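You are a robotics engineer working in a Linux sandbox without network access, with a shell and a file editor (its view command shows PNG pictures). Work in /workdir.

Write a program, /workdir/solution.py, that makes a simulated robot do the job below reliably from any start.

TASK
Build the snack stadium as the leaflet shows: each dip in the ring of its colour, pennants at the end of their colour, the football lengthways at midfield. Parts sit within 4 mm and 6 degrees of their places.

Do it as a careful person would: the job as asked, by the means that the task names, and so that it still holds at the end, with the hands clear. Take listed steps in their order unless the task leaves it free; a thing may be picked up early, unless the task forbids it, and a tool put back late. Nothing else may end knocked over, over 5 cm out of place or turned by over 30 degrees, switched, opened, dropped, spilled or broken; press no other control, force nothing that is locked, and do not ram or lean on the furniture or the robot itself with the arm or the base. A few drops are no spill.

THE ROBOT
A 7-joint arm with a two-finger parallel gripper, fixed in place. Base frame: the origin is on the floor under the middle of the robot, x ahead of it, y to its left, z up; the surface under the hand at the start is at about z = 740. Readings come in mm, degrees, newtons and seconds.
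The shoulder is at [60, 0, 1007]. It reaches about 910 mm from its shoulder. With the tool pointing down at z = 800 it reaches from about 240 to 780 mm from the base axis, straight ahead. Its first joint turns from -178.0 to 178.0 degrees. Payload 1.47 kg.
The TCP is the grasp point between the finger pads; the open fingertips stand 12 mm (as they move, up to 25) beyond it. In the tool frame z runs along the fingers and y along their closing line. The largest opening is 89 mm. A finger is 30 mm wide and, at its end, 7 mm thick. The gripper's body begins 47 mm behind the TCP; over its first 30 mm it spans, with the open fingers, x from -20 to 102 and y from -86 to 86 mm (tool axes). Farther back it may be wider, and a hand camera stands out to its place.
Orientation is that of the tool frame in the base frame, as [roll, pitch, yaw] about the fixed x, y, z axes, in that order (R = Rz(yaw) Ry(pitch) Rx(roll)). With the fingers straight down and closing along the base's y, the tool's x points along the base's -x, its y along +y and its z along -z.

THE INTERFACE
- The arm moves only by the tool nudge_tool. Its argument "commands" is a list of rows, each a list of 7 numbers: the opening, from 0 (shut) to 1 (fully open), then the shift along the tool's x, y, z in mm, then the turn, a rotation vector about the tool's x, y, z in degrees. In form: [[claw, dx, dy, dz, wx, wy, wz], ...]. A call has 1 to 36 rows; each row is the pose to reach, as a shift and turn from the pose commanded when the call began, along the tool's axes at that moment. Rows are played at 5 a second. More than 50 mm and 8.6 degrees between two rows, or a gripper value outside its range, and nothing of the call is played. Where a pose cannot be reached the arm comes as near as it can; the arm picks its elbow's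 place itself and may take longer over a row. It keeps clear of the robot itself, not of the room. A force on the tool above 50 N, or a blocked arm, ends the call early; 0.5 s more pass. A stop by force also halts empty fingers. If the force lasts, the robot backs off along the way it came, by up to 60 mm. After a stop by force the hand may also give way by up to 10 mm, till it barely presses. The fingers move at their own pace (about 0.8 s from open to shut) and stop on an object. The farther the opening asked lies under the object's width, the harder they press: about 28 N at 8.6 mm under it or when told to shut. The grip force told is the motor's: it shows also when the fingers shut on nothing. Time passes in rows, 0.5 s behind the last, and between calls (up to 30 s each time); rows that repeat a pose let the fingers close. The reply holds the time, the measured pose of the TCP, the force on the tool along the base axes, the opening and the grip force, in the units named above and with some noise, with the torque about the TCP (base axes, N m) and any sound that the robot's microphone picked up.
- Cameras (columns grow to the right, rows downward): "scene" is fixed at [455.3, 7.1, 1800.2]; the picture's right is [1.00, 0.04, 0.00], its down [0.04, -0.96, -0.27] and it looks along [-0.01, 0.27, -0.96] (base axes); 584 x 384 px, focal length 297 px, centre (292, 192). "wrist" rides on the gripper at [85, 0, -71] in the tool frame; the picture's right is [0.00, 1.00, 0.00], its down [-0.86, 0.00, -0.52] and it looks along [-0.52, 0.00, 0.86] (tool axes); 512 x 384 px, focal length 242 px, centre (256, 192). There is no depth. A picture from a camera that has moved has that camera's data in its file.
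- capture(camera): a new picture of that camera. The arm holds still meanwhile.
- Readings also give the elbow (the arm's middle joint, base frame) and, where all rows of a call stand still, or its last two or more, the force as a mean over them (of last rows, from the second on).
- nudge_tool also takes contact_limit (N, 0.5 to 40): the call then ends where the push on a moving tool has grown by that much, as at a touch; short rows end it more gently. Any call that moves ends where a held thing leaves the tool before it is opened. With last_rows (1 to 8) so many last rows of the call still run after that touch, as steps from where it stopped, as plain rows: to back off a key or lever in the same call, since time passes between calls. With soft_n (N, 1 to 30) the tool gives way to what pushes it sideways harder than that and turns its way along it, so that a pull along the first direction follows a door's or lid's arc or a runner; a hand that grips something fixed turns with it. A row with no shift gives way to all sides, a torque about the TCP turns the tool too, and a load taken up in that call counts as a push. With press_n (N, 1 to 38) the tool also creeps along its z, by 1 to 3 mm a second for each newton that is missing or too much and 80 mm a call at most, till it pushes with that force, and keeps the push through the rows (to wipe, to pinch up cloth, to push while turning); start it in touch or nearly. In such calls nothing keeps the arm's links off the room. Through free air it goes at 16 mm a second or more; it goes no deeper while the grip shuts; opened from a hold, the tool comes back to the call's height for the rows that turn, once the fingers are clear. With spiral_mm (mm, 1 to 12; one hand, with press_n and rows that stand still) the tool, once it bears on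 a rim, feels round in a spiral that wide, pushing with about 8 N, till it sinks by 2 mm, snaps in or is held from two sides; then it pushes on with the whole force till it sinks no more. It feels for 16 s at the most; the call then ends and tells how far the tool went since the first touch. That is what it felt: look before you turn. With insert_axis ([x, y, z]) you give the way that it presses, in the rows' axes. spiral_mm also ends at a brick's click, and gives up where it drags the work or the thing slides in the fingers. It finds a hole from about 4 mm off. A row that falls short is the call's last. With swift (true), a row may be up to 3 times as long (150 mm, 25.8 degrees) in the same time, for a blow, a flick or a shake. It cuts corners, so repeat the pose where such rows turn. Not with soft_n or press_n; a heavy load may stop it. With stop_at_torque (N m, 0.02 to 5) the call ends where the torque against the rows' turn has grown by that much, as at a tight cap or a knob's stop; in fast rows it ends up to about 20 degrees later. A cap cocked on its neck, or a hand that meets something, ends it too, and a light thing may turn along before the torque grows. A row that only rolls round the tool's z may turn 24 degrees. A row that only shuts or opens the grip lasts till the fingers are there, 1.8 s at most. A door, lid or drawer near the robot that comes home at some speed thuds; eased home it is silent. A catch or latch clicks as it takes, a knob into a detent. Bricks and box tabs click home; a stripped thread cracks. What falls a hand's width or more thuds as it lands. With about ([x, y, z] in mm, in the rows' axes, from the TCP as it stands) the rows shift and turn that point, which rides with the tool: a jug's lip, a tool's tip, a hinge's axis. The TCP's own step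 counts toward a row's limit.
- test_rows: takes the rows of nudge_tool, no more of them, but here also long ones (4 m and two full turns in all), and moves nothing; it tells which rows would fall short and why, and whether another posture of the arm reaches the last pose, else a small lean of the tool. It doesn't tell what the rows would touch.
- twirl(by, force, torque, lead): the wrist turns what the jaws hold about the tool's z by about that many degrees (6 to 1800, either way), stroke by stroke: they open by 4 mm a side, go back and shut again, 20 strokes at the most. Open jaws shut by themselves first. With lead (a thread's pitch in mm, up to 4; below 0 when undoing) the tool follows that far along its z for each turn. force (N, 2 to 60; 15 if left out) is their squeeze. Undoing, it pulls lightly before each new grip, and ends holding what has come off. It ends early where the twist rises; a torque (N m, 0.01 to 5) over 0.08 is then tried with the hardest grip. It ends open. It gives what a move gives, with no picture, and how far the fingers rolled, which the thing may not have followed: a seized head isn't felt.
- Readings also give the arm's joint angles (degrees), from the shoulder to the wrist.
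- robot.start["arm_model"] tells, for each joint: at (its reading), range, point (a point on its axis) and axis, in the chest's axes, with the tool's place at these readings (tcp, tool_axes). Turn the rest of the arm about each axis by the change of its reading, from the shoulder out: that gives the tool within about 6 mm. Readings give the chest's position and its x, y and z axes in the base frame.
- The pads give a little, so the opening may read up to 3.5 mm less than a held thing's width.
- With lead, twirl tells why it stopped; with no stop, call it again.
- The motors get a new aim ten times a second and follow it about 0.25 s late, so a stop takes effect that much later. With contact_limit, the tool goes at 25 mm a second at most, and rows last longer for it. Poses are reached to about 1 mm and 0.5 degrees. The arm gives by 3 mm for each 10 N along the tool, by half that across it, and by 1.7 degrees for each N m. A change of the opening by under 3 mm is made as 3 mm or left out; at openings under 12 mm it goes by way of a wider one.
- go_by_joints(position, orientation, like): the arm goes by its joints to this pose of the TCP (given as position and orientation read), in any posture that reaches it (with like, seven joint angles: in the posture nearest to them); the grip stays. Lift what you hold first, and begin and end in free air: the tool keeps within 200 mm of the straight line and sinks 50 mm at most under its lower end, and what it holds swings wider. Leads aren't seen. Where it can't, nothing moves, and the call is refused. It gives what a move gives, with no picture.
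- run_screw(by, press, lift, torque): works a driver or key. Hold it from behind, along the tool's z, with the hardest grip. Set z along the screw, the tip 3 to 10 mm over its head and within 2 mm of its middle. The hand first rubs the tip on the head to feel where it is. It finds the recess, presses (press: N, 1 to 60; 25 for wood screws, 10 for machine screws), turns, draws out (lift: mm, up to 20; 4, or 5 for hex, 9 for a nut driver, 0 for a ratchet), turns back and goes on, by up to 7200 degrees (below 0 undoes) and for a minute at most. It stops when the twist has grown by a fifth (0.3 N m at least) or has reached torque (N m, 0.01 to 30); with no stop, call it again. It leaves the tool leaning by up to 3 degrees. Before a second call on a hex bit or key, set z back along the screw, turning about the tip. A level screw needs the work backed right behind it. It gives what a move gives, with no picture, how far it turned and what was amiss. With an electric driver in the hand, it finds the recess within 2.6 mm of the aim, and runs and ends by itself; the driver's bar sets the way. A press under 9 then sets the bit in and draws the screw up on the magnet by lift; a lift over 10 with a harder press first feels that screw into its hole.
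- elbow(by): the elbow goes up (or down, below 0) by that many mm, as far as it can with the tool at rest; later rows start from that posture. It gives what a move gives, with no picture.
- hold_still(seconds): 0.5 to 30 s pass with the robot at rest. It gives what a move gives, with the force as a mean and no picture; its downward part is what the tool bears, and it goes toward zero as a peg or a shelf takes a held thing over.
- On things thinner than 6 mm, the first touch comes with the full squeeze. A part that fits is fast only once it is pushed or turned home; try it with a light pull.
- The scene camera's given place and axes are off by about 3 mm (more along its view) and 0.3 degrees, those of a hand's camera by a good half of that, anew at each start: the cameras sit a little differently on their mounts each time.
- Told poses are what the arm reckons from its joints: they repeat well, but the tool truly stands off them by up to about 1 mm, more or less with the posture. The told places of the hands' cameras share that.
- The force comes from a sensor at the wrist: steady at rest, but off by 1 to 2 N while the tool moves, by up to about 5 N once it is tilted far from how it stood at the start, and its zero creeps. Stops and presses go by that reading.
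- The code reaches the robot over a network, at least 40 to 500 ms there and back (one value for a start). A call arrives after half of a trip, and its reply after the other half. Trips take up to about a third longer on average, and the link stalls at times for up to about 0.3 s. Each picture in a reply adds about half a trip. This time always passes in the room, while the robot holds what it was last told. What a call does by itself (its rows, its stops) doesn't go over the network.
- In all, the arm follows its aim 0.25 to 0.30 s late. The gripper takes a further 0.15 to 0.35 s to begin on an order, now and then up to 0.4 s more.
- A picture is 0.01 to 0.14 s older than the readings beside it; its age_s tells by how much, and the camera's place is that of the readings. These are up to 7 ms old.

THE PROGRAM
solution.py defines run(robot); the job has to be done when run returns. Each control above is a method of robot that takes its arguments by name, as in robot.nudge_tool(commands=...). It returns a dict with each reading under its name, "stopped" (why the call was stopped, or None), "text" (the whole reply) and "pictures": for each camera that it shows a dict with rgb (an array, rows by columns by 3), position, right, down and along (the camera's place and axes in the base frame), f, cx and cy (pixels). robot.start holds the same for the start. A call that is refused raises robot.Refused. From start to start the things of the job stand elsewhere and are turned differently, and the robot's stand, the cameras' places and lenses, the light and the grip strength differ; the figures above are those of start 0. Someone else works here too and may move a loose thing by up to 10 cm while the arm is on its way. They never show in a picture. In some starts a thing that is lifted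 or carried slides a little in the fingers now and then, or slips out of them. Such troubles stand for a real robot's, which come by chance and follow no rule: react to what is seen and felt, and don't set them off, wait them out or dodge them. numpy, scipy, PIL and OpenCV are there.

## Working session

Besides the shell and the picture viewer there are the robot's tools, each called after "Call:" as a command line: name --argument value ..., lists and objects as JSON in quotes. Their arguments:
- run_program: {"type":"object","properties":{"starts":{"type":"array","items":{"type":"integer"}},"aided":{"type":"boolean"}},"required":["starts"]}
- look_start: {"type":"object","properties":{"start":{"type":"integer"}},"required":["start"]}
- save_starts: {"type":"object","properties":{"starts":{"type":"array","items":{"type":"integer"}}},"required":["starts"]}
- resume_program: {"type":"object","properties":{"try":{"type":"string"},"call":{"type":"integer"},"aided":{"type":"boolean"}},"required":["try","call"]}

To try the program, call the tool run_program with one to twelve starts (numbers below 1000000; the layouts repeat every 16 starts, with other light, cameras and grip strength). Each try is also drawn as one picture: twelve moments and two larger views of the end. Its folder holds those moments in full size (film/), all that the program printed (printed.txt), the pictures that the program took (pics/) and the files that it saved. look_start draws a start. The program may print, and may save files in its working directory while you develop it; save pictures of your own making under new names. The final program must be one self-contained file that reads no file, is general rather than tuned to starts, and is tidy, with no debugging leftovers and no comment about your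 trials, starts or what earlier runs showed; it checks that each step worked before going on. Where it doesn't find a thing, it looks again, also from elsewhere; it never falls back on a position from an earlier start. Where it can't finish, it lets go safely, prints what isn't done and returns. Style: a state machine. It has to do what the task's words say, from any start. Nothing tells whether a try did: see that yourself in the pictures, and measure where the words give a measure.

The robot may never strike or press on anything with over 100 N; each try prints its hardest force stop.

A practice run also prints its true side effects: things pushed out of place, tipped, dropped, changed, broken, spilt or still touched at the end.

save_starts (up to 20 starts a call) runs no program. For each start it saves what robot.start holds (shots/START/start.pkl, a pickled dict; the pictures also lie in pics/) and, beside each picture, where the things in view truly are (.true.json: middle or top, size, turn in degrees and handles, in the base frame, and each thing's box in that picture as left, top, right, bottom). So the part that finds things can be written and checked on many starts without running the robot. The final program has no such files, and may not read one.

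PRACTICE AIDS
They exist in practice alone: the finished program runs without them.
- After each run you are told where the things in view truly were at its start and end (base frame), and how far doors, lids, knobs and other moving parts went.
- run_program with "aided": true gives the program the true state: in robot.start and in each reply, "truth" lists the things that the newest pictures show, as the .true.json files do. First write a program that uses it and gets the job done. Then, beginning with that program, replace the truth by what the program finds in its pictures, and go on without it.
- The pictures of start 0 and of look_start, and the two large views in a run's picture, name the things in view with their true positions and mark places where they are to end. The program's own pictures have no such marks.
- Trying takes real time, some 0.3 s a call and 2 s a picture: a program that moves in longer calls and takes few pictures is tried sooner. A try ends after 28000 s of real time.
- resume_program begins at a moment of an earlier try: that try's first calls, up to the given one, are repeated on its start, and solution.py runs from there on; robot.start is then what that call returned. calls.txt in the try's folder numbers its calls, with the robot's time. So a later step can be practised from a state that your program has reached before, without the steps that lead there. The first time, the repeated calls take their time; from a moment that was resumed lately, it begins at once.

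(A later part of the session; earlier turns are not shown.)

```bash
cd /workdir && cat src/f_arm.py src/g_plan.py
```

```text
# ---------------------------------------------------------------- the arm

FULL_OPENING = 89.0
WRIST_BEHIND, WRIST_ASIDE, ARM_LENGTH = 247.0, 76.0, 648.0


class Interrupted(Exception):
    """A move ended before its goal."""


def eased(curve, mm, degrees):
    """Poses along curve(0..1) that start and end gently and lie no farther apart than this."""
    probes = [curve(s) for s in np.linspace(0, 1, 17)]
    steps = np.array([gap(a, b) for a, b in zip(probes, probes[1:])]) / (mm, degrees)
    way = np.r_[0, np.cumsum(steps.max(1) + 1e-6)]
    t = np.linspace(0, 1, int(np.ceil(1.5 * way[-1])) + 1)[1:]
    return [curve(s) for s in np.interp(way[-1] * (t - np.sin(2 * np.pi * t) / (4 * np.pi)), way, np.linspace(0, 1, 17))]


def straight(start, goal, mm=30, degrees=6):
    step = untwist(inv(start) @ goal)
    return eased(lambda s: start @ twist(s * step), mm, degrees)


def spaced(start, poses):
    """The poses, with more between those that lie too far apart for a row."""
    result = []
    for a, b in zip([start] + poses, poses):
        step = untwist(inv(a) @ b)
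        count = int(max(norm(step[:3]) / 47, norm(step[3:]) / 7.7)) + 1
        result += [a @ twist(step * (k + 1) / count) for k in range(count)]
    return result


class Arm:
    def __init__(self, robot):
        self.robot = robot
        self.read(robot.start)
        self.aim, self.claw, self.idle = self.at, self.opening, self.force
        self.shoulder = robot.start["chest position"] + np.array(robot.start["arm_model"]["point"][1]) @ np.array(robot.start["chest axes"])
        self.told_mount = inv(self.at) @ told_camera(robot.start["pictures"]["wrist"])
        self.mount = np.eye(4)

    def read(self, reply):
        self.at = pose(reply["position"], Rotation.from_euler("xyz", reply["orientation"], degrees=True).as_matrix())
        self.opening, self.stopped = reply["opening"], reply["stopped"]
        self.force, self.torque = np.array(reply["ft_force"]), np.array(reply["ft_torque"])

    def rows(self, poses):
        """The poses as rows from the aim; their rotation vectors run on smoothly past a half turn."""
        steps = [np.zeros(6)]
        for T in poses:
            step = untwist(inv(self.aim) @ T)
            other = np.r_[step[:3], step[3:] - 360 * unit(step[3:])]
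            steps.append(min(step, other, key=lambda option: norm(option - steps[-1])))
        return [[float(np.clip(self.claw / FULL_OPENING, 0, 1)), *step.tolist()] for step in steps[1:]]

    def play(self, poses, touch=None):
        """Run through the poses. Returns whether a push of touch newtons ended the move."""
        limits, poses = {} if touch is None else {"contact_limit": touch}, spaced(self.aim, poses)
        while poses:
            count = next((i for i, T in enumerate(poses[:36]) if i and gap(self.aim, T)[1] > 165), 36)
            part, poses = poses[:count], poses[count:]
            self.read(self.robot.nudge_tool(commands=self.rows(part), **limits))
            if touch and "as much as was asked" in (self.stopped or ""):
                way = [a @ twist(s * untwist(inv(a) @ b)) for a, b in zip([self.aim] + part, part) for s in np.linspace(0, 1, 16)]
                self.aim = min(way, key=lambda T: np.hypot(*gap(T, self.at)))
                return True
            distance, angle = gap(self.at, part[-1])
            if self.stopped or distance > 8 or angle > 3:
                self.aim = self.at
                raise Interrupted(self.stopped or "the arm fell short")
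            self.aim = part[-1]
        return False

    def press(self, newtons, seconds):
        """Creep straight down till the push is this strong, and give way to what pushes sideways."""
        rows = self.rows([self.aim] * int(min(5 * seconds, 36)))
        self.read(self.robot.nudge_tool(commands=rows, press_n=newtons, insert_axis=(-self.aim[2, :3]).tolist(),
                                        soft_n=1 + min(float(norm(self.idle[:2])), 2)))
        self.aim = self.at

    def settle(self, poses):
        """Run through the poses in free air and come to rest; the reading then trims the reckoned aim."""
        self.play(poses + poses[-1:] * 3)
        error, self.idle = untwist(inv(self.aim) @ self.at), self.force
        self.aim = self.aim @ twist(error * (1.0 if norm(error[:3]) > 1.5 else 0.4))

    def rest(self):
        self.play([self.aim] * 3)

    def set_jaws(self, opening):
        self.claw = opening
        self.play([self.aim] * 4)

    def look(self):
        """A wrist picture, placed by the hand's own reading so that what is seen and what is done agree."""
        shot = self.robot.capture(camera="wrist")["pictures"]["wrist"]
        tool = pose(self.at[:3, 3], (told_camera(shot) @ inv(self.told_mount))[:3, :3])
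        return Picture(shot, tool @ self.told_mount @ self.mount, tool, self.opening)

    def polar(self, T):
        """Azimuth, radius and height about the shoulder, spin from the outward direction, and the hand's lean."""
        hand, offset = T @ FLIP, T[:3, 3] - self.shoulder
        lean = swing(hand[2, :3], UP)
        spin = wrap(bearing((hand @ inv(lean))[:3, 0]) - bearing(offset))
        return np.r_[bearing(offset), norm(offset[:2]), T[2, 3], spin, untwist(lean)[3:5]]

    def unpolar(self, q):
        return flat(*self.shoulder[:2], q[2], q[0]) @ flat(q[1], 0, 0, q[3]) @ twist(np.r_[0, 0, 0, q[4:], 0]) @ FLIP

    def slack(self, T):
        """How much reach is to spare at this pose."""
        d = apply(inv(T), self.shoulder) + (0, 0, WRIST_BEHIND)
        return ARM_LENGTH - np.hypot(d[2], norm(d[:2]) - WRIST_ASIDE)

    def wrist_room(self, T):
        """How much room is to spare between the wrist and the robot's own column."""
        return (apply(T, (0, 0, -WRIST_BEHIND)) - self.shoulder)[:2] @ unit((T[:3, 3] - self.shoulder)[:2]) - 150

    def route(self, start, goal, terrain, points, lowest):
        """Up, round the shoulder and down, so that the points (tool frame) pass over everything."""
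        a, b = self.polar(start), self.polar(goal)
        s = np.linspace(0, 1, 41)
        needs = []
        for q in a + np.outer(s, b - a):
            placed = apply(self.unpolar(q), points)
            needs.append(q[2] + max(0, terrain.rise(placed)[-1] + 8, lowest - placed[:, 2].min()))
        needs = np.maximum(needs, np.maximum(np.r_[needs[1:], 0], np.r_[0, needs[:-1]]))
        heights = np.minimum(np.maximum.accumulate(needs), np.maximum.accumulate(needs[::-1])[::-1])
        heights = (heights - abs(s - s[:, None]) * max(gap(start, goal)[0], 100)).max(1)

        def over(t):
            q = a + t * (b - a)
            q[2] = np.interp(t, s, heights)
            return self.unpolar(q)

        return straight(start, over(0)) + eased(over, 42, 7.5) + straight(over(1), goal)

    def reaches(self, poses):
        """Whether the robot says that it can follow these poses."""
        chosen = [poses[round(i)] for i in np.linspace(0, len(poses) - 1, min(36, len(poses)))]
        try:
            return not self.robot.test_rows(commands=self.rows(chosen)).get("would fall short")
        except self.robot.Refused:
            return False
# ---------------------------------------------------------------- choosing a grip

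@dataclass
class Stance:
    """How the hand stands to a thing: which of the thing's like sides it faces, its lean, and its opening."""
    cost: float
    turned: np.ndarray
    lean: np.ndarray
    opening: float


@dataclass
class Plan:
    cost: float
    thing: Thing
    slot: Slot
    grip: Grip
    pick: Stance
    place: Stance


def crowding(terrain, tool, grip, opening):
    """The cost of having the hand here, both open and shut; infinite where it would touch something."""
    rise = np.max([terrain.rise(apply(tool, hand_shape(round(w)).skin)) for w in (opening, grip.width)], 0)
    return np.inf if rise[0] > 0 else 4.0 * (rise[1] > 0) + 1.0 * (rise[2] > 0)


def stances(arm, terrain, at, kind, grip, leans=(0,)):
    """The two best ways to have this grip on a thing of this kind at this pose."""
    options = []
    for turned in kind.turns:
        for angle in leans:
            lean = about(PADS, turn("x", angle))
            tool = at @ turned @ grip.tool @ lean
            slack = min(arm.slack(tool), arm.slack(shift(0, 0, 130) @ tool))
            if slack < 8:
                continue
            _, radius, _, spin, *_ = arm.polar(tool)
            if abs(spin) < 170:
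                cost = 0.6 * abs(angle) + 0.08 * max(0, 35 - slack) + 0.004 * abs(spin)
                cost += 0.08 * max(0, abs(spin) - np.interp(radius, [200, 320], [40, 125]))
                openings = [min(grip.width + room + 0.6 * abs(angle), FULL_OPENING) for room in (20, 14, 9)]
                options.append(min((Stance(cost + 0.8 * i + crowding(terrain, tool, grip, opening), turned, lean, opening)
                                    for i, opening in enumerate(openings)), key=lambda stance: stance.cost))
            break
    return sorted((stance for stance in options if stance.cost < np.inf), key=lambda stance: stance.cost)[:2]


def plans(arm, world, things, slots):
    """Ways to take one of the things to one of the slots, the best first."""
    found = []
    for thing in things:
        terrain = world.terrain(thing)
        for grip in thing.kind.grips:
            picks = stances(arm, terrain, thing.at, thing.kind, grip, (0, 4, -4, 8, -8, 12, -12, 16, -16))
            for slot in slots if picks else ():
                if slot.kind is thing.kind:
                    places = stances(arm, terrain, world.board.at @ slot.seat, thing.kind, grip)
                    found += [Plan(grip.cost + pick.cost + place.cost + 3 * slot.attempts, thing, slot, grip, pick, place)
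                              for pick in picks for place in places]
    return sorted(found, key=lambda plan: plan.cost)
```

```bash
cd /workdir && sed -n 1,260p src/h_job.py
```

```text
# ---------------------------------------------------------------- the job

OVER_ALL, CARRY_HEIGHT = 128.0, 40.0
ALL_ROUND = ((-100, (-5, 10)), (-45, (55, 42, -5)), (0, (-5, 10, 35)), (45, (55, 42, -5)), (100, (-5, 10)))
FROM_ABOVE = tuple((spin, (20, 35, 0)) for spin in (-100, -35, 35, 100))
MOST_ATTEMPTS = 6
MOST_MISHAPS = 20


class State(Enum):
    SURVEY = auto()
    CALIBRATE = auto()
    LOCATE = auto()
    CHOOSE = auto()
    SEARCH = auto()
    APPROACH = auto()
    GRASP = auto()
    CARRY = auto()
    ALIGN = auto()
    INSERT = auto()
    RELEASE = auto()
    VERIFY = auto()
    RECOVER = auto()
    PUT_BACK = auto()
    INSPECT = auto()
    FINISH = auto()
    END = auto()


def raised(T, mm):
    return shift(0, 0, mm) @ T


class Job:
    def __init__(self, robot):
        self.arm = Arm(robot)
        self.slots = leaflet_steps()
        scene = told_camera(robot.start["pictures"]["scene"])
        middle = apply(scene, (0, 0, (NOMINAL_TABLE - scene[2, 3]) / scene[2, 2]))
        self.world = World(self.slots, middle)
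        self.plan = self.held = self.source = None
        self.surveys = self.searches = self.inspections = self.mishaps = self.tries = 0
        self.calibrated, self.pictures = False, []

    def work(self, state=State.SURVEY):
        while state is not State.END:
            try:
                state = getattr(self, state.name.lower())()
            except (Interrupted, self.arm.robot.Refused) as reason:
                print("Interrupted in {}: {}".format(state.name, reason))
                self.mishaps += 1
                if state is State.APPROACH:
                    self.plan.slot.attempts += 1
                state = State.RECOVER if self.mishaps < MOST_MISHAPS + 5 else State.END
        self.report()

    # ---- helpers

    def open_slots(self):
        return [slot for slot in self.slots if not any(thing.slot is slot for thing in self.world.things)]

    def bulk(self):
        """Points on the hand and on what it holds, in the tool frame."""
        points = hand_shape(round(max(self.arm.claw, self.arm.opening))).skin
        return points if self.held is None else np.r_[points, apply(self.held, self.plan.thing.shape.skin)]

    def terrain(self):
        return self.world.terrain(*([] if self.held is None else [self.plan.thing]))

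    def headroom(self):
        """How high over the table to move: low with a load, unless something stands unseen."""
        return OVER_ALL if self.held is None or self.world.lost() else CARRY_HEIGHT

    def above(self, T, terrain):
        """The pose, raised till hand and load are over everything."""
        points = apply(T, self.bulk())
        return raised(T, max(0, terrain.rise(points)[-1] + 8, self.world.table + self.headroom() - points[:, 2].min()))

    def way_to(self, goal, over=None):
        terrain, lowest = self.terrain(), self.world.table + (over or self.headroom())
        return self.arm.route(self.arm.aim, self.above(goal, terrain), terrain, self.bulk(), lowest)

    def travel(self, goal, over=None):
        self.arm.settle(self.way_to(goal, over))

    def lower(self, goal, touch=5):
        """Go straight to the goal where nothing should be in the way."""
        if self.arm.play(straight(self.arm.aim, goal, 12), touch):
            raise Interrupted("something is in the way")
        self.arm.settle([goal])

    def view(self, point, spin, tilt, distance):
        """A tool pose from which the wrist camera sees the point clear of the fingers."""
        heading = bearing(point - self.arm.shoulder) + spin
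        tool = flat(*point, heading) @ FLIP @ turn("y", tilt)
        return tool @ shift(*-self.arm.told_mount[:3, 3] - distance * unit(np.array([-0.4, 0, 0.92])))

    def look_around(self, point, distance, views=ALL_ROUND):
        """Pictures of the point from those of the views that the arm can take."""
        arm, pictures = self.arm, []
        arm.set_jaws(FULL_OPENING)
        for spin, tilts in views[::-1 if arm.polar(arm.aim)[3] > 0 else 1]:
            for tilt in tilts:
                way = self.way_to(self.view(point, spin, tilt, distance))
                if arm.slack(way[-1]) > 5 and arm.wrist_room(way[-1]) > 0 and arm.reaches(way):
                    arm.settle(way)
                    pictures.append(arm.look())
                    break
        return pictures

    def watch(self, picture, point):
        """Check the board and the loose things around the point; what is gone becomes lost."""
        for thing in self.world.things:
            wanted = thing.at is not None and thing.base is None and thing.kind is not LEAFLET
            if wanted and not (self.held is not None and thing is self.plan.thing):
                near = norm(apply(thing.at, thing.shape.corners)[:, :2] - point[:2], axis=1).min() < 170
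                if near and (thing is self.plan.thing or not self.world.unmoved(thing, [picture])):
                    if self.world.confirm(thing, [picture]) is False:
                        thing.lose()

    def pick_pose(self):
        plan = self.plan
        return plan.thing.at @ plan.pick.turned @ plan.grip.tool @ plan.pick.lean

    def built_in(self, kind, point):
        """The part of this kind that sits nearest to the point."""
        placed = [thing for thing in self.world.things if thing.kind is kind and thing.slot]
        return min(placed, key=lambda thing: norm(thing.at[:2, 3] - point[:2]))

    def bearers(self):
        """The parts that are to take the held one."""
        kind, seat = self.plan.slot.kind, self.world.board.at @ self.plan.slot.seat
        if kind in WALLS:
            return [self.built_in(TOWER, apply(seat, (x, 0, 0))) for x in (-130, 130)]
        if kind is SCOREBOARD:
            return [self.built_in(LONG_WALL, seat[:3, 3])]
        return [self.built_in(TOWER, seat[:3, 3])] if kind in PENNANTS.values() else []

    def target(self):
        """Where the held part is to end, going by where its bearers really stand."""
        kind, seat = self.plan.slot.kind, self.world.board.at @ self.plan.slot.seat
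        bearers = [inv(seat) @ thing.at for thing in self.bearers()]
        if kind in WALLS:
            a, b = (min(apply(T, circle(11, TOWER_HEIGHT, n=4)), key=lambda p: abs(p[0])) for T in bearers)
            seat = seat @ flat(*(a + b)[:2] / 2, 0, bearing(b - a))
        elif kind is SCOREBOARD:
            seat = seat @ shift(0, apply(bearers[0], (0, 0, WALL_HEIGHT))[1], 0)
        elif bearers:
            seat = seat @ shift(*apply(bearers[0], (0, 0, TOWER_HEIGHT))[:2], 0)
        return seat @ self.plan.place.turned

    def place_pose(self, height=0.0):
        return raised(self.target(), height) @ inv(self.held)

    def misplacement(self, thing, slot):
        """How far (mm, degrees) the thing's middle is from where it should be."""
        seat, middle = self.world.board.at @ slot.seat, thing.shape.middle
        turns = thing.kind.turns if thing.kind.period else [turn("z", bearing((inv(seat) @ thing.at)[:3, 0]))]
        return min((gap(seat @ turned @ middle, thing.at @ middle) for turned in turns), key=lambda errors: errors[1])

    def check_grip(self):
        if abs(self.arm.opening - self.plan.grip.width) > 3:
            raise Interrupted("the {} is not in the hand".format(self.plan.thing.kind.name))

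    def measure_held(self, picture):
        """Correct the part's place in the hand where it has slid or twisted. A wall, seen edge on, doesn't show that."""
        kind, expected = self.plan.thing.kind, picture.tool @ self.held
        if kind not in WALLS:
            frame, sunk = shift(*expected[:3, 3]), seek(kind.shape, expected, [picture], raised(scatter(z=9), -5))
            kept, slid = (fit(kind.shape, start, [picture], (0.4, 0.4, z, 0.2, 0.2, kind.wobble), frame=frame, reaches=(2.5, 1.5, 1.5))
                          for start, z in ((expected, 0.4), (sunk, 1.5)))
            has_slid = slid.support > max(kept.support + 0.08, 0.35) and abs(slid.at[2, 3] - expected[2, 3]) > 2.5
            step = untwist(inv(expected) @ (slid if has_slid else kept).at)
            self.held = self.held @ flat(0, 0, step[2] * has_slid, step[5] * (abs(step[5]) > 1.5))
        self.plan.thing.put(picture.tool @ self.held)

    # ---- states

    def survey(self):
        """Look the whole table over, from other places each time, for whatever is lost."""
        arm, world = self.arm, self.world
        self.surveys += 1
        offset = (0, 9, -9)[self.surveys % 3 - 1]
        side = np.sign(arm.polar(arm.aim)[0] - bearing(world.middle - arm.shoulder))
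        stations = [(450, 33, 415, a) for a in (40, 13, -13, -40)] + [(640, 33, 415, a) for a in (-46, -23)]
        stations += [(805, 62, 525, -12), (640, 33, 415, 0), (805, 62, 525, 12), (640, 33, 415, 23), (640, 33, 415, 46)]
        arm.set_jaws(FULL_OPENING)
        self.pictures = []
        for radius, tilt, distance, azimuth in stations:
            spot = flat(*arm.shoulder[:2], world.table, bearing(world.middle - arm.shoulder) + side * azimuth + offset)
            self.travel(self.view(apply(spot, (radius, 0, 0)), 0, tilt, distance), over=275)
            self.pictures.append(arm.look())
        if self.calibrated:
            return State.LOCATE
        world.find([thing for thing in world.lost() if thing.kind in (BOARD, LEAFLET)], self.pictures, world.middle, 600)
        if world.board.at is not None:
            return State.CALIBRATE
        return State.SURVEY if self.surveys < 4 else State.FINISH

    def calibrate(self):
        """Learn the wrist camera's true mount and the table's plane from views of the board."""
        arm, world = self.arm, self.world
        pictures, fits = [], []
        for spin, tilt, distance in ((-130, 0, 255), (-45, 22, 225), (45, 0, 255), (130, 22, 225), (0, 10, 225)):
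            self.travel(self.view(apply(world.board.at, (0, 0, DECK)), spin, tilt, distance))
            pictures.append(arm.look())
            fits.append(world.measure(world.board, world.board.at, pictures[-1:], (5, 5, 5, 1, 1, 2))[0])
            if fits[-1].support < 0.5:
                world.board.lose()
                return State.SURVEY if self.surveys < 4 else State.FINISH
        arm.mount, world.ground = calibrate(pictures, fits)
        world.board.put(world.ground)
        self.pictures += pictures
        for picture in self.pictures:
            picture.camera = picture.camera @ arm.mount
        self.calibrated = True
        return State.LOCATE

    def locate(self):
        """Find in the survey's pictures whatever is lost."""
        world = self.world
        for thing in world.things:
            if thing.at is not None and thing.base is None and world.confirm(thing, self.pictures) is False:
                thing.lose()
        world.find(world.lost(), self.pictures, world.middle, 600)
        if world.lost() and self.surveys < 2 or world.board.at is None and self.surveys < 4:
            return State.SURVEY
        return State.FINISH if world.board.at is None else State.CHOOSE

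    def search(self):
        """Look for each lost thing around where it was, and then everywhere."""
        world = self.world
        self.searches += 1
        for thing in world.lost():
            if thing.at is None and thing.last_seen is not None:
                point = np.r_[thing.last_seen[:2, 3], world.table]
                pictures = self.look_around(point, 330)
                world.find(world.lost(), pictures, point, 150 + norm(thing.shape.corners, axis=1).max())
        if any(thing.last_seen is not None for thing in world.lost()):
            for thing in world.lost():
                thing.last_seen = None
            return State.SURVEY
        return State.CHOOSE

    def choose(self):
        """Take the next open seat of the leaflet's first unfinished step, and a part and grip for it."""
        arm, world = self.arm, self.world
        if self.mishaps >= MOST_MISHAPS:
            return State.FINISH
        if any(thing.last_seen is not None for thing in world.lost()):
            return State.SEARCH if self.searches < 20 else State.FINISH
        waiting = self.open_slots()
        if not waiting:
            return State.INSPECT
        slots = [slot for slot in waiting if slot.step == waiting[0].step and slot.attempts < MOST_ATTEMPTS]
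        things = [thing for thing in world.things
                  if thing.at is not None and thing.slot is None and any(slot.kind is thing.kind for slot in slots)]
        for self.plan in plans(arm, world, things, slots)[:25]:
            terrain, hand = world.terrain(self.plan.thing), hand_shape(round(self.plan.pick.opening)).skin
            pick, place = self.pick_pose(), self.target() @ self.plan.grip.tool
```

```bash
cd /workdir && sed -n 260,500p src/h_job.py
```

```text
            pick, place = self.pick_pose(), self.target() @ self.plan.grip.tool
            lowest = world.table + OVER_ALL
            if arm.reaches(arm.route(arm.aim, pick, terrain, hand, lowest) + arm.route(pick, place, terrain, hand, lowest)):
                return State.APPROACH
        return State.FINISH

    def approach(self):
        """Come down around the part in stages, and look at each whether all is still as it was."""
        arm, world, plan = self.arm, self.world, self.plan
        arm.claw = plan.pick.opening
        self.travel(self.pick_pose())
        top = apply(plan.thing.at, plan.thing.shape.corners)[:, 2].max()
        low = top + 15 - apply(self.pick_pose(), self.bulk())[:, 2].min()
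        for height in (low, 0, None):
            picture = arm.look()
            self.watch(picture, plan.thing.at[:3, 3])
            if any(thing.last_seen is not None for thing in world.lost()):
                return State.CHOOSE
            if height is not None:
                if crowding(world.terrain(plan.thing), self.pick_pose(), plan.grip, plan.pick.opening) == np.inf:
                    plan.slot.attempts += 0.5
                    return State.CHOOSE
                self.lower(raised(self.pick_pose(), height))
        distance, angle = gap(arm.at, self.pick_pose())
        if distance > 4 or angle > 5:
            plan.slot.attempts += 0.5
            return State.CHOOSE
        return State.GRASP

    def grasp(self):
        arm, plan = self.arm, self.plan
        plan.slot.attempts += 1
        self.source = plan.thing.at @ plan.pick.turned
        self.held = inv(plan.grip.tool)
        offset = apply(inv(arm.at), apply(self.source, plan.grip.tool[:3, 3]))
        self.held = shift(offset[0], 0, offset[2]) @ self.held
        arm.set_jaws(max(0, plan.grip.width - plan.thing.kind.squeeze))
        self.check_grip()
        self.tries = 0
        offset = (inv(self.target()) @ self.source)[:3, 3]
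        if plan.thing.kind in (GOAL, TOWER, *WALLS) and norm(offset[:2]) < 3 and offset[2] < plan.thing.kind.entry - 3:
            return State.INSERT
        if arm.play(straight(arm.aim, raised(arm.aim, 30), 10), touch=5):
            return State.PUT_BACK
        self.check_grip()
        return State.CARRY

    def carry(self):
        self.travel(self.place_pose())
        self.check_grip()
        return State.ALIGN

    def align(self):
        """Measure part and seat in one picture, first from high up and then from just over the seat."""
        arm, world, kind = self.arm, self.world, self.plan.thing.kind
        for height in (kind.entry + (22 if kind in WALLS else 12), None):
            picture = arm.look()
            self.measure_held(picture)
            if world.confirm(world.board, [picture]) is False:
                return State.PUT_BACK
            for thing in self.bearers():
                world.confirm(thing, [picture])
            if height is not None:
                self.lower(self.place_pose(height))
                self.check_grip()
        return State.INSERT

    def start_wall(self):
        """Feed the end under the camera into its slot, push it home there, and tip the other end into its own.

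        An end that lands on its tower shows in the torque, and the wall's place in the hand is corrected by it.
        """
        arm, kind, seat = self.arm, self.plan.thing.kind, self.target()
        half = kind.shape.corners[:, 0].max()

        def tool(near, far, along, end=1, sway=0.0):
            pitch, yaw = np.degrees(np.array([far - near, end * sway]) / (2 * half))
            wall = seat @ shift(along, sway / 2, kind.entry + (near + far) / 2) @ turn("z", yaw) @ turn("y", pitch)
            return wall @ inv(self.held)

        stages = [((9, 23, -2), (-6, 8, -2), 1), ((-6, 8, 0.5), (-6, -6, 1.1), -1), ((-6, -6, 0.3), (-14, -14, 0.3), -1)]
        arm.settle(straight(arm.aim, tool(*stages[0][0]), 5))
        free = np.r_[arm.force, arm.torque]
        sways = min(1 + 0.3 * self.tries, 2.2) * np.sin(np.arange(26) * np.pi / 3) * (np.arange(26) < 18)
        for start, goal, end in stages:
            way = [tool(*place, end, sway) for place, sway in zip(np.linspace(start, goal, len(sways)), sways)]
            jammed = arm.play(straight(arm.aim, way[0], 1) + way + way[-1:], touch=7)
            force, torque = (np.r_[arm.force, arm.torque] - free).reshape(2, 3) @ seat[:3, :3]
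            if jammed:
                self.held = self.held @ shift(2, 0, 0)
                return False
            if abs(torque[1]) > 0.2 and force[2] > 1.3:
                end = -np.sign(torque[1])
                corner, pads = apply(inv(seat) @ arm.at @ self.held, (end * half, 0, 0)), apply(inv(self.held), PADS)
                pivot = np.degrees((corner[2] - kind.entry + 0.5) / (corner[0] - pads[0]))
                self.held = self.held @ about(pads, turn("y", pivot)) @ shift(2.5 * end, 0, 0)
                return False
        return True

    def height_over(self, seat):
        return (inv(seat) @ self.arm.at @ self.held)[2, 3]

    def entered(self, seat, depth):
        """Whether the held part is over the seat and lower than depth."""
        x, y, z = (inv(seat) @ self.arm.at @ self.held)[:3, 3]
        return z < depth and np.hypot(x, y) < 8

    def feel_in(self, seat, entry):
        """Set the part down lightly on spots ever farther round the aim, till it sinks in."""
        arm = self.arm
        heading = bearing(np.cross(UP, arm.aim[:3, 1]))
        for k in [0, *range(6 * self.tries - 5, 6 * self.tries + 1)]:
            spot = apply(turn("z", heading), apply(turn("z", 137.5 * k), (np.sqrt(k), 0, 0)) * (1.1, 0.75, 0))
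            lifted = raised(arm.aim, max(0, entry + 6 - self.height_over(seat)))
            arm.settle(straight(arm.aim, lifted, 5) + straight(lifted, shift(*spot) @ raised(seat, entry + 6) @ inv(self.held), 5))
            arm.press(6, 2)
            self.check_grip()
            if self.height_over(seat) < entry - 4:
                return self.entered(seat, entry)
        return False

    def press_home(self, seat):
        for newtons in (8, 12, 18):
            self.arm.press(newtons, 1.5 + max(0, self.height_over(seat)) / 14)
            self.check_grip()
            if self.height_over(seat) < 3:
                break
        self.arm.press(3, 1.6)

    def insert(self):
        """Put the part into its seat; where it won't go in, lift it and aim anew."""
        arm, kind, seat = self.arm, self.plan.thing.kind, self.target()
        self.tries += 1
        if kind.entry < 10:
            arm.play(straight(arm.aim, self.place_pose(-2), 6), kind.press)
            arm.rest()
            self.check_grip()
        elif self.entered(seat, kind.entry) or (self.start_wall() if kind in WALLS else self.feel_in(seat, kind.entry)):
            self.press_home(seat)
        if self.entered(seat, np.clip(kind.entry - 5, 2.5, 24)):
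            return State.RELEASE
        if arm.play(straight(arm.aim, raised(arm.aim, kind.entry + 22 - self.height_over(seat)), 8), touch=5 + arm.force[2].clip(0)):
            return State.RELEASE
        return State.ALIGN if self.tries < 5 else State.PUT_BACK

    def let_go(self, opening):
        """Open the hand and draw it up clear of the part."""
        arm, thing = self.arm, self.plan.thing
        thing.put(arm.at @ self.held)
        self.held = None
        arm.set_jaws(opening)
        top = apply(thing.at, thing.shape.corners)[:, 2].max()
        arm.settle(straight(arm.aim, raised(arm.aim, top + 30 - apply(arm.aim, self.bulk())[:, 2].min()), 15))

    def release(self):
        self.let_go(self.plan.place.opening)
        return State.VERIFY

    def verify(self):
        """Look whether the part stands where it should, or else where it was let go."""
        world, thing, slot = self.world, self.plan.thing, self.plan.slot
        picture = self.arm.look()
        world.confirm(world.board, [picture])
        found, paint = world.measure(thing, self.target(), [picture], (2, 2, 0.5, 0.3, 0.3, 3))
        if found.support < 0.7:
            other = world.measure(thing, thing.at, [picture], (2, 2, 2, 0.3, 0.3, 3))
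            found, paint = other if other[0].support > found.support + 0.15 else (found, paint)
        if found.support < 0.4 or paint < 0.25:
            thing.lose()
            return State.CHOOSE
        thing.put(found.at, world.board)
        distance, angle = self.misplacement(thing, slot)
        if distance < thing.kind.tolerance and angle < 4:
            thing.slot = slot
        return State.CHOOSE

    def put_back(self):
        """Return the held part to where it was taken from."""
        arm = self.arm
        self.travel(self.source @ inv(self.held))
        self.measure_held(arm.look())
        arm.settle(straight(arm.aim, raised(self.source, 40) @ inv(self.held), 15))
        arm.play(straight(arm.aim, raised(self.source, -3) @ inv(self.held), 8), 4)
        if self.height_over(self.source) > 5:
            self.press_home(self.source)
        self.let_go(self.plan.pick.opening)
        return State.CHOOSE

    def recover(self):
        """Back away upward, and carry on with the part if it is still in the hand."""
        arm = self.arm
        arm.rest()
        if self.held is not None and abs(arm.opening - self.plan.grip.width) > 3:
            self.plan.thing.put(arm.at @ self.held)
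            self.plan.thing.lose()
            self.held = None
            arm.set_jaws(self.plan.pick.opening)
        arm.settle(straight(arm.aim, self.above(arm.aim, self.terrain()), 15))
        if self.held is None:
            return State.CHOOSE
        self.tries += 1
        return State.CARRY if self.tries < 3 and self.mishaps < MOST_MISHAPS else State.PUT_BACK

    def inspect(self):
        """Look the finished stadium over from all sides; a part that is out of place is done again."""
        world = self.world
        self.inspections += 1
        pictures = self.look_around(apply(world.board.at, (0, 0, DECK)), 330, FROM_ABOVE)
        for picture in pictures:
            world.anchor(picture)
        for thing in world.things:
            if thing.slot:
                found, _ = world.measure(thing, thing.at, pictures, (2, 2, 1, 0.3, 0.3, 3))
                thing.put(found.at, world.board)
                distance, angle = self.misplacement(thing, thing.slot)
                if found.count > 40 and found.support < 0.25:
                    thing.lose()
                elif found.support > 0.45 and (distance > 1.4 * thing.kind.tolerance or angle > 5.5):
                    thing.slot = None
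        return State.CHOOSE if self.open_slots() and self.inspections < 3 else State.FINISH

    def finish(self):
        self.arm.settle(straight(self.arm.aim, self.above(self.arm.aim, self.terrain())))
        return State.END

    def report(self):
        for slot in self.open_slots():
            print("Not done:", slot)
        if not self.open_slots():
            print("The snack stadium is built.")


def run(robot):
    Job(robot).work()
```

```bash
cd /workdir && cat dev/harness.py dev/lib.py dev/resume.py dev/build.py tmp/hc.py tmp/c1.py tmp/drop1.py; ls; ls tries 2>/dev/null | tail -20
```

```text
# ---- development harness
import pickle as _pk, time as _tm, traceback as _tb
np.set_printoptions(precision=2, suppress=True, linewidth=200)
_LOG=[]; _ST={'state':'','job':None,'t':0}; _out=open('debug.txt','w')
def _p(*a): print('%6.1f'%_ST['t'],*a,file=_out,flush=True)
class _R:
    def __init__(s,r): s.r=r; s.start=r.start; s.Refused=r.Refused; s.n=0
    def __getattr__(s,name):
        def call(**kw):
            a=getattr(s.r,name)(**kw); s.n+=1; _ST['t']=a.get('time',_ST['t']); j=_ST['job']
            if name=='capture':
                c=a['pictures'][kw['camera']]
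                _LOG.append(dict(kind='pic',n=s.n,t=_ST['t'],state=_ST['state'],shot=dict(c,rgb=cv2.imencode('.png',c['rgb'])[1]),truth=a.get('truth'),pos=j.arm.at[:3,3],opening=j.arm.opening,mount=j.arm.mount,told=j.arm.told_mount,held=j.held,table=j.world.table,
                    cur=j.world.things.index(j.plan.thing) if j.plan else None,things=[(t.kind.name,t.at,t.slot is not None) for t in j.world.things]))
                _p('   pic',len(_LOG)-1,'call',s.n)
            elif name=='test_rows':
                if a.get('would fall short'): _p('   test:',a['text'][:200])
            elif name=='nudge_tool':
                extra=[l for l in a['text'].split('\n') if l.split(':')[0] not in('time','position','orientation','ft_force','ft_torque','opening','grasp_force','joint angles','elbow','chest position','chest axes','mean force',"joints allow a turn about the tool's z of")]
                if _ST['state'] in('insert','grasp','release','put_back') or extra:
                    e=''
                    if j.held is not None and _ST['state']=='insert':
                        T=pose(a['position'],Rotation.from_euler('xyz',a['orientation'],degrees=True).as_matrix()); e=untwist(inv(j.target())@T@j.held)
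                        e=str(e)+' F%s M%s'%(j.target()[:3,:3].T@a['ft_force'],j.target()[:3,:3].T@a['ft_torque'])
                    else: e='z%.1f F%s M%s'%(a['position'][2],a['ft_force'],a['ft_torque'])
                    _p('   c%d'%s.n,len(kw['commands']),''.join(k[:2]+str(round(v,1)) for k,v in kw.items() if k not in('commands','insert_axis')),e,'w%.1f g%.0f'%(a['opening'],a['grasp_force']),' | '.join(extra).replace('the force on the tool changed by as much as was asked; the commanded pose now lies on the row\'s line, as far along as the tool got','TOUCH')[:250])
            return a
        return call
import copy as _cp, os as _os
_SN={}
def _snap(j,name):
    W=j.world; pl=j.plan; ix=W.things.index
    if j.arm.robot.n not in _SN or name not in('finish',): _SN[j.arm.robot.n]=dict(state=name,aim=j.arm.aim,claw=j.arm.claw,mount=j.arm.mount,told=j.arm.told_mount,shoulder=j.arm.shoulder,ground=W.ground,middle=W.middle,
      things=[(None if t.base is None else ix(t.base),t.local,t.last_seen,None if t.slot is None else j.slots.index(t.slot)) for t in W.things],
      plan=None if pl is None else (ix(pl.thing),j.slots.index(pl.slot),(pl.grip.tool,pl.grip.width,pl.grip.cost),vars(pl.pick),vars(pl.place)),held=j.held,source=j.source,calibrated=j.calibrated,rack=[T for _,T in W.rack])
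def _restore(robot,d):
    st=dict(robot.start); st.update(d['start']); robot=_R(robot); robot.start=dict(d['start'],**{k:v for k,v in robot.start.items() if k not in('pictures','arm_model')}); robot.n=d['n']
    j=Job(robot); W=j.world; j.arm.aim,j.arm.claw,j.arm.mount,j.arm.told_mount,j.arm.shoulder=d['aim'],d['claw'],d['mount'],d['told'],d['shoulder']; W.ground,W.middle=d['ground'],d['middle']
    for t,(b,l,s,k) in zip(W.things,d['things']): t.base,t.local,t.last_seen,t.slot=None if b is None else W.things[b],l,s,None if k is None else j.slots[k]
    if d['plan']: a,b,g,p,q=d['plan']; j.plan=Plan(0,W.things[a],j.slots[b],Grip(*g),Stance(**p),Stance(**q))
    W.rack=[(RACK_BAY,T) for T in d.get('rack',[])]; j.held,j.source,j.calibrated,j.surveys=d['held'],d['source'],d['calibrated'],1; _ST['job']=j
    return j
_STOP=lambda j,name: False
def _wrap(name):
    f=getattr(Job,name)
    def g(self):
        _snap(self,name)
        if _STOP(self,name): return State.END
        _ST['state']=name; _ST['job']=self; t0=_tm.process_time(); _p(name.upper(),'call',self.arm.robot.n); r=f(self); pl=self.plan
        if name=='choose' and r is State.APPROACH:
            _p('  ',pl.slot,'cost %.1f grip %.1f pick %.1f place %.1f open %d/%d'%(pl.cost,pl.grip.cost,pl.pick.cost,pl.place.cost,pl.pick.opening,pl.place.opening),'at',pl.grip.tool[:3,3],'pick',self.arm.polar(self.pick_pose()).round(),'place',self.arm.polar(self.target()@pl.grip.tool).round(),'cpu %.1f'%(_tm.process_time()-t0))
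        if name in('survey','search','locate'): _p('   lost',[t.kind.name for t in self.world.lost()],'cpu %.1f'%(_tm.process_time()-t0))
        if name=='calibrate': _p('   mount',untwist(self.arm.mount),'table',self.world.table)
        if name=='verify' and pl.thing.at is not None: _p('   placed',pl.thing.kind.name,untwist(inv(self.world.board.at@pl.slot.seat@pl.place.turned)@pl.thing.at),'OK' if pl.thing.slot else 'BAD')
        if name=='inspect':
            for t in self.world.things:
                if t.slot: _p('   final',t.kind.name,np.round(self.misplacement(t,t.slot),1))
        return r
    setattr(Job,name,g)
for _s in State:
    if _s is not State.END: _wrap(_s.name.lower())
_measure=World.measure
def _m(self,thing,start,*a,**k):
    f,p=_measure(self,thing,start,*a,**k); j=_ST['job']
    if _ST['state'] not in('survey','locate') and (f.count>=25 and f.support<.45 or _ST['state'] in('verify','align','inspect','search') or j.plan and thing is j.plan.thing): _p('     fit',thing.kind.name,'s%.2f p%.2f n%d'%(f.support,p,f.count),untwist(inv(start)@f.at))
    return f,p
World.measure=_m
_mh=Job.measure_held
def _h(self,picture):
    k=self.plan.thing.kind; h=self.held; r=_mh(self,picture); f=fit(k.shape,picture.tool@h,[picture],(1,.6,1,.2,.5,k.wobble),frame=picture.tool,reaches=(3,2,1.5,1.5)); _p('     held s%.2f n%d'%(f.support,f.count),untwist(inv(picture.tool)@f.at@inv(h)),'SLID %s'%untwist(inv(h)@self.held) if max(gap(h,self.held))>.01 else ''); return r
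Job.measure_held=_h
_print=print
def print(*a,**k):
    if 'file' not in k: _p('!!',*a)
    _print(*a,**k)
def run(robot):
    try:
        if '_RESUME' in globals(): j=_restore(robot,_RESUME); _go(j,State[_RESUME['state'].upper()])
        else: Job(_R(robot)).work()
    except Exception: print(_tb.format_exc())
    finally: _pk.dump(_LOG,open('log.pkl','wb')); _pk.dump(_SN,open('snaps.pkl','wb'))
def _go(j,state): j.work(state)
import sys,pickle,time; sys.path.insert(0,'dev'); sys.path.insert(0,'tmp')
import build
open('tmp/sol.py','w').write(build.text())
from sol import *
from sv import RUN,load,sheet,crop
np.set_printoptions(precision=2,suppress=True,linewidth=170)
def pic(c,mount=np.eye(4),name=''):
    return Picture(c) if c['rgb'].shape[1]!=512 else Picture(c,mount,c['at'],c['opening'])
def draw(p,bodies,others=(),box=None,k=2,gain=1.3,pad=12,maxs=640):
    uvs=[visible_edges(s,T,p,[b for b in list(bodies)+list(others) if b[1] is not T])[1] for s,T in bodies]; uv=np.concatenate(uvs)
    if box=='auto' and len(uv):
        lo=np.maximum(uv.min(0)-pad,0).astype(int); hi=(uv.max(0)+pad).astype(int); k=min(8,maxs/(hi-lo).max())
    else: lo=np.array([0,0]); hi=np.array(p.image.shape[1::-1])
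    im=np.clip(p.image[lo[1]:hi[1],lo[0]:hi[0],::-1]*gain,0,255).astype(np.uint8); im=cv2.resize(im,None,fx=k,fy=k,interpolation=cv2.INTER_CUBIC)
    for u in (uv-lo+.5)*k-.5: cv2.circle(im,tuple(np.round(u).astype(int)),1 if k>1.5 else 0,(255,0,255),-1)
    return im
def dims(make,par,free,views,reaches=(3,2,1.5,1.5,1.2),refit=None):
    """views: list of [pictures, T, others]; refit: spread for the pose of each view"""
    par=dict(par)
    for reach in reaches:
        s=make(**par); S=[make(**dict(par,**{k:par[k]+1e-3})) for k in free]; H=np.eye(len(free))*.05; g=np.zeros(len(free)); res=[]
        for v in views:
            if len(v)==3: v.append(v[1])
            if refit is not None: v[1]=fit(s,v[1],v[0],refit,v[2],reaches=(reach,),prior=v[3]).at
            T=v[1]; JJ=[];RR=[];WW=[]
            for p in v[0]:
                pts,uv,n=visible_edges(s,T,p,v[2])
                if not len(pts): continue
                e=apply(inv(T),p.eye); P0=apply(T,s.outline(e)[0]); idx=norm(P0[None]-pts[:,None],axis=2).argmin(1)
                o,st=nearest_edges(p,uv,n,reach); cols=[]
                for q in S:
                    P1=apply(T,q.outline(e)[0]); j=idx if len(P1)==len(P0) else None
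                    if j is None: raise Exception('count')
                    cols.append(((p.project(P1[j])-uv)*n).sum(1)*1e3)
                if refit is not None:
                    for i in range(6): cols.append(((p.project(apply(T@twist(np.eye(6)[i]*1e-3)@inv(T),pts))-uv)*n).sum(1)*1e3)
                JJ.append(np.array(cols).T); RR.append(o); WW.append(np.clip((st-2)/12,0,1)/(1+(o/(.4*reach))**2)**2); res+=list(o[st>8])
            if not JJ: continue
            J,r,w=map(np.concatenate,(JJ,RR,WW)); h=J.T@(J*w[:,None]); b=J.T@(w*r); m=len(free)
            if refit is not None:
                K=inv(h[m:,m:]+np.diag(1/np.square(refit))); H+=h[:m,:m]-h[:m,m:]@K@h[m:,:m]; g+=b[:m]
            else: H+=h; g+=b
        d=np.linalg.solve(H,g)*1.3
        for k,x in zip(free,d): par[k]+=x
    print('med %.2f n %d'%(np.median(np.abs(res)),len(res)),' '.join('%s=%.2f(%.2f)'%(k,par[k],x) for k,x in zip(free,np.sqrt(np.diag(inv(H)))*.5)))
    return par
def log(run): return pickle.load(open(f'runs/{run}/log.pkl','rb'))
KINDS={k.name:k for k in [BOARD,LEAFLET,HOLDER,GOAL,FOOTBALL,TOWER,LONG_WALL,SHORT_WALL,SCOREBOARD,*DIPS.values(),*PENNANTS.values()]}
def lpic(e,mount=None):
    shot=dict(e['shot'],rgb=cv2.imdecode(e['shot']['rgb'],1)); tool=told_camera(shot)@inv(e['told'])
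    if 'pos' in e: tool[:3,3]=e['pos']
    return Picture(shot,tool@e['told']@(e['mount'] if mount is None else mount),tool,e['opening'])
def lbodies(e): return [(KINDS[n].shape,T) for n,T,_ in e['things'] if T is not None]
class _FakeRobot:
    Refused=Exception
    def __init__(s): s.start=pickle.load(open('shots/0/start.pkl','rb'))
def snaps(run): return pickle.load(open(f'runs/{run}/snaps.pkl','rb'))
def job(run,n):
    d=snaps(run)[n]; j=Job(_FakeRobot()); W=j.world
    j.arm.aim,j.arm.claw,j.arm.mount,j.arm.told_mount,j.arm.shoulder=d['aim'],d['claw'],d['mount'],d['told'],d['shoulder']; j.arm.at=j.arm.aim; W.ground,W.middle=d['ground'],d['middle']
    for t,(b,l,s,k) in zip(W.things,d['things']): t.base,t.local,t.last_seen,t.slot=None if b is None else W.things[b],l,s,None if k is None else j.slots[k]
    if d['plan']: a,b,g,p,q=d['plan']; j.plan=Plan(0,W.things[a],j.slots[b],Grip(*g),Stance(**p),Stance(**q))
    W.rack=[(RACK_BAY,T) for T in d.get('rack',[])]; j.held,j.source=d['held'],d['source']; return j
"""usage: resume.py RUN CALL [extra.py]: builds solution.py that carries on from that snapshot"""
import sys,pickle,base64,zlib,re; sys.path.insert(0,'dev'); import build, numpy as np
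run,n=sys.argv[1],int(sys.argv[2]); d=pickle.load(open(f'runs/{run}/snaps.pkl','rb'))[n]
s=pickle.load(open('shots/0/start.pkl','rb'))
s={k:v for k,v in s.items() if k!='truth'}
for c in s['pictures'].values(): c['rgb']=np.zeros_like(c['rgb'])
d['start']=s; d['n']=n
t=build.text()+'\n\n'+open('dev/harness.py').read()+'\nimport base64,zlib\n_RESUME=_pk.loads(zlib.decompress(base64.b64decode(%r)))\n'%base64.b64encode(zlib.compress(pickle.dumps(d)))
for f in sys.argv[3:]: t+='\n'+open(f).read()
open('solution.py','w').write(t); compile(t,'solution.py','exec'); print('resume',d['state'],n)
import glob,sys
def text(upto='z'):
    fs=['src/_head.py']+sorted(f for f in glob.glob('src/[a-z]*.py') if f[4]<=upto)
    return '\n\n\n'.join(open(f).read().strip('\n') for f in fs)+'\n'
if __name__=='__main__':
    t=text()
    for extra in sys.argv[1:]: t+='\n\n'+open(extra).read()
    open('solution.py','w').write(t); compile(t,'solution.py','exec'); print(t.count('\n'),'lines')
import sys; sys.path.insert(0,'dev')
from lib import *
def cases(runs=('027_start8','028_start8','029_start10')):
    for run in runs:
        L=log(run)
        for d in sorted({e['drop'] for e in L if 'drop' in e}):
            E=[e for e in L if e.get('drop')==d]; e=E[0]
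            W=World(leaflet_steps(),np.array([400,350,e['table']])); W.ground=list(snaps(run).values())[0]['ground']; W.rack=[(RACK_BAY,T) for T in e['rack']]
            for t,(n,T,_) in zip(W.things,e['things']):
                if T is not None: t.put(T)
            t=W.things[e['cur']]; t.last_seen=e['last']
            tr={(q['name'],round(q['centre'][0]/5),round(q['centre'][1]/5)):q for x in E for q in x['truth'] or []}
            known=[(o.at@o.shape.middle)[:3,3] for o in W.things if o.at is not None]
            tr=[q for q in tr.values() if t.kind.name.split()[-1] in q['name'] and min(norm(q['centre'][:2]-k[:2]) for k in known)>8]
            yield '%s.%d'%(run[:3],d),W,t,E,tr
if __name__=='__main__':
    for name,W,t,E,tr in cases(): print(name,t.kind.name,len(E),t.last_seen[:3,3].round(),[(q['name'],q['centre'].round(),q.get('tilt'),q['yaw']) for q in tr])
_SEED=3; _WHICH={'wall':4}; _FRAC=(.05,.6); _TILT=.0
# scripted drops: pictures for the any-pose search
_RNG=np.random.default_rng(_SEED); _DROPS=[]
def _carry(self):
    arm,W,plan=self.arm,self.world,self.plan; k=plan.thing.kind
    if k.name.split()[-1] not in _WHICH or sum(d==k.name.split()[-1] for d in _DROPS)>=_WHICH[k.name.split()[-1]]:
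        self.travel(self.place_pose()); return State.ALIGN
    _DROPS.append(k.name.split()[-1])
    way=self.way_to(self.place_pose()); n=int(len(way)*_RNG.uniform(*_FRAC))+1
    if _RNG.random()<_TILT:
        g=raised(arm.aim,45)@turn('y',_RNG.choice([35,-30]))@turn('x',_RNG.uniform(-20,20)); arm.settle(straight(arm.aim,self.above(g,self.terrain()))); last=arm.at@self.held; arm.set_jaws(FULL_OPENING)
    else:
        way=way[:min(n+5,36)]; rows=arm.rows(spaced(arm.aim,way))[:36]
        for r in rows[max(0,n-2):]: r[0]=min(1,(plan.grip.width+25)/89)
        arm.read(arm.robot.nudge_tool(commands=rows)); arm.aim=arm.at; arm.claw=rows[-1][0]*89; last=way[min(n,len(way)-1)]@self.held
    self.held=None; plan.thing.put(last); plan.thing.lose()
    arm.settle(straight(arm.aim,self.above(arm.aim,self.terrain())))
    _p('DROPPED',k.name,last[:3,3],'from pic',len(_LOG)); _ST['state']='drop'
    self.look_around(np.r_[last[:2,3],W.table],330)
    for e in _LOG:
        if e['state']=='drop' and 'last' not in e: e['last']=last; e['drop']=len(_DROPS); e['rack']=[T for _,T in W.rack]
    plan.thing.last_seen=None; self.slots.remove(plan.slot) if k is not TOWER and k is not LONG_WALL else None
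    if k in(TOWER,LONG_WALL): plan.slot.attempts=0
    if all(sum(d==q for d in _DROPS)>=m for q,m in _WHICH.items()): return State.END
    return State.CHOOSE
Job.carry=_carry; _wrap('carry')
_sn=_snap
def _snap(j,name):
    try: _sn(j,name)
    except ValueError: pass
dev
pics
runs
shots
solution.py
src
start0
tmp
```

```bash
cd /workdir && sed -i "s/q\['centre'\].round()/np.round(q['centre'])/" tmp/hc.py && python tmp/hc.py; cat tmp/dv.py; ls runs | tail -12
```

```text
027.1 yellow dip 5 [440. 223. 785.] [('salsa dip', array([510., 157., 758.]), 0, 90.0), ('queso dip', array([480., 217., 763.]), 85, 51.0)]
027.2 white dip 5 [454.  -2. 854.] [('queso dip', array([480., 217., 763.]), 85, 51.0), ('sour cream dip', array([460.,   5., 758.]), 0, -128.0)]
027.3 green dip 5 [406.  74. 866.] [('guacamole dip', array([ -5909.,  -6841., -60003.]), 100, -5.0), ('queso dip', array([480., 217., 763.]), 85, 51.0), ('sour cream dip', array([460.,   5., 758.]), 0, -128.0)]
027.4 red dip 5 [447. 311. 866.] [('salsa dip', array([635., 262., 763.]), 85, 40.0), ('guacamole dip', array([ -5909.,  -6841., -60003.]), 100, -5.0), ('queso dip', array([438.,  37., 763.]), 85, -47.0), ('sour cream dip', array([464.,  -3., 758.]), 0, -124.0)]
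027.6 goal post 5 [572. 329. 872.] [('goal post', array([535., 438., 750.]), 97, 147.0)]
027.7 football 5 [567.  23. 871.] []
027.8 tower 5 [ 91. 404. 868.] [('corner tower', array([  8., 402., 758.]), 90, 88.0)]
027.9 tower 5 [429. 493. 878.] [('corner tower', array([  8., 402., 758.]), 90, 88.0), ('corner tower', array([348., 595., 778.]), 0, -80.0), ('corner tower', array([389., 570., 758.]), 90, -13.0)]
027.10 tower 5 [196. 478. 868.] [('corner tower', array([  8., 402., 758.]), 90, 88.0), ('corner tower', array([200., 534., 758.]), 90, -72.0), ('corner tower', array([348., 595., 778.]), 0, -80.0), ('corner tower', array([389., 570., 758.]), 90, -13.0)]
028.1 short wall 5 [172. 604. 787.] [('short stadium wall', array([145., 618., 772.]), 38, 37.0)]
028.2 short wall 5 [128. 619. 868.] [('short stadium wall', array([145., 618., 772.]), 38, 37.0), ('short stadium wall', array([112., 643., 772.]), 38, 37.0)]
028.3 scoreboard 5 [597. 217. 868.] [('scoreboard', array([581., 175., 751.]), 90, -31.0)]
028.4 blue pennant 5 [663. 222. 867.] []
028.5 orange pennant 5 [687. 208. 867.] []
028.6 blue pennant 5 [693. 270. 867.] []
028.7 orange pennant 3 [757. 202. 867.] []
029.1 long wall 5 [146. 610. 809.] [('long stadium wall', array([139., 618., 777.]), 0, 53.0)]
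029.2 long wall 5 [213. 499. 871.] [('long stadium wall', array([139., 618., 777.]), 0, 53.0), ('long stadium wall', array([242., 529., 769.]), 108, 74.0)]
029.3 short wall 5 [ 76. 667. 857.] [('long stadium wall', array([139., 617., 777.]), 0, 53.0), ('long stadium wall', array([242., 529., 769.]), 108, 74.0), ('short stadium wall', array([ 77., 667., 777.]), 0, 53.0)]
029.4 short wall 5 [ 73. 673. 868.] [('long stadium wall', array([139., 617., 777.]), 0, 53.0), ('long stadium wall', array([242., 529., 769.]), 108, 74.0), ('short stadium wall', array([ 77., 667., 777.]), 0, 53.0), ('short stadium wall', array([ 18., 711., 756.]), 118, 53.0)]
import sys; sys.path.insert(0,'dev')
from lib import *
# one row of raw crops per drop
rows=[]
for run in sys.argv[1:]:
    L=log(run)
    for d in sorted({e['drop'] for e in L if 'drop' in e}):
        E=[e for e in L if e.get('drop')==d]; r=[cv2.resize(np.clip(lpic(e).image[...,::-1]*1.2,0,255).astype(np.uint8),(320,240),interpolation=cv2.INTER_AREA) for e in E]
        cv2.putText(r[0],'%s %d %s'%(run[:3],d,E[0]['things'][E[0]['cur']][0]),(3,15),0,.5,(0,255,255),1)
        rows.append(np.hstack(r+[r[0]*0]*(5-len(r))))
cv2.imwrite('tmp/o.png',np.vstack(rows))
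024_start11
024_start5
024_start6
024_start7
024_start8
026_start10
026_start5
026_start6
026_start8
027_start8
028_start8
029_start10
```

```bash
cd /workdir && python tmp/dv.py 029_start10
```

```text
(no output)
```

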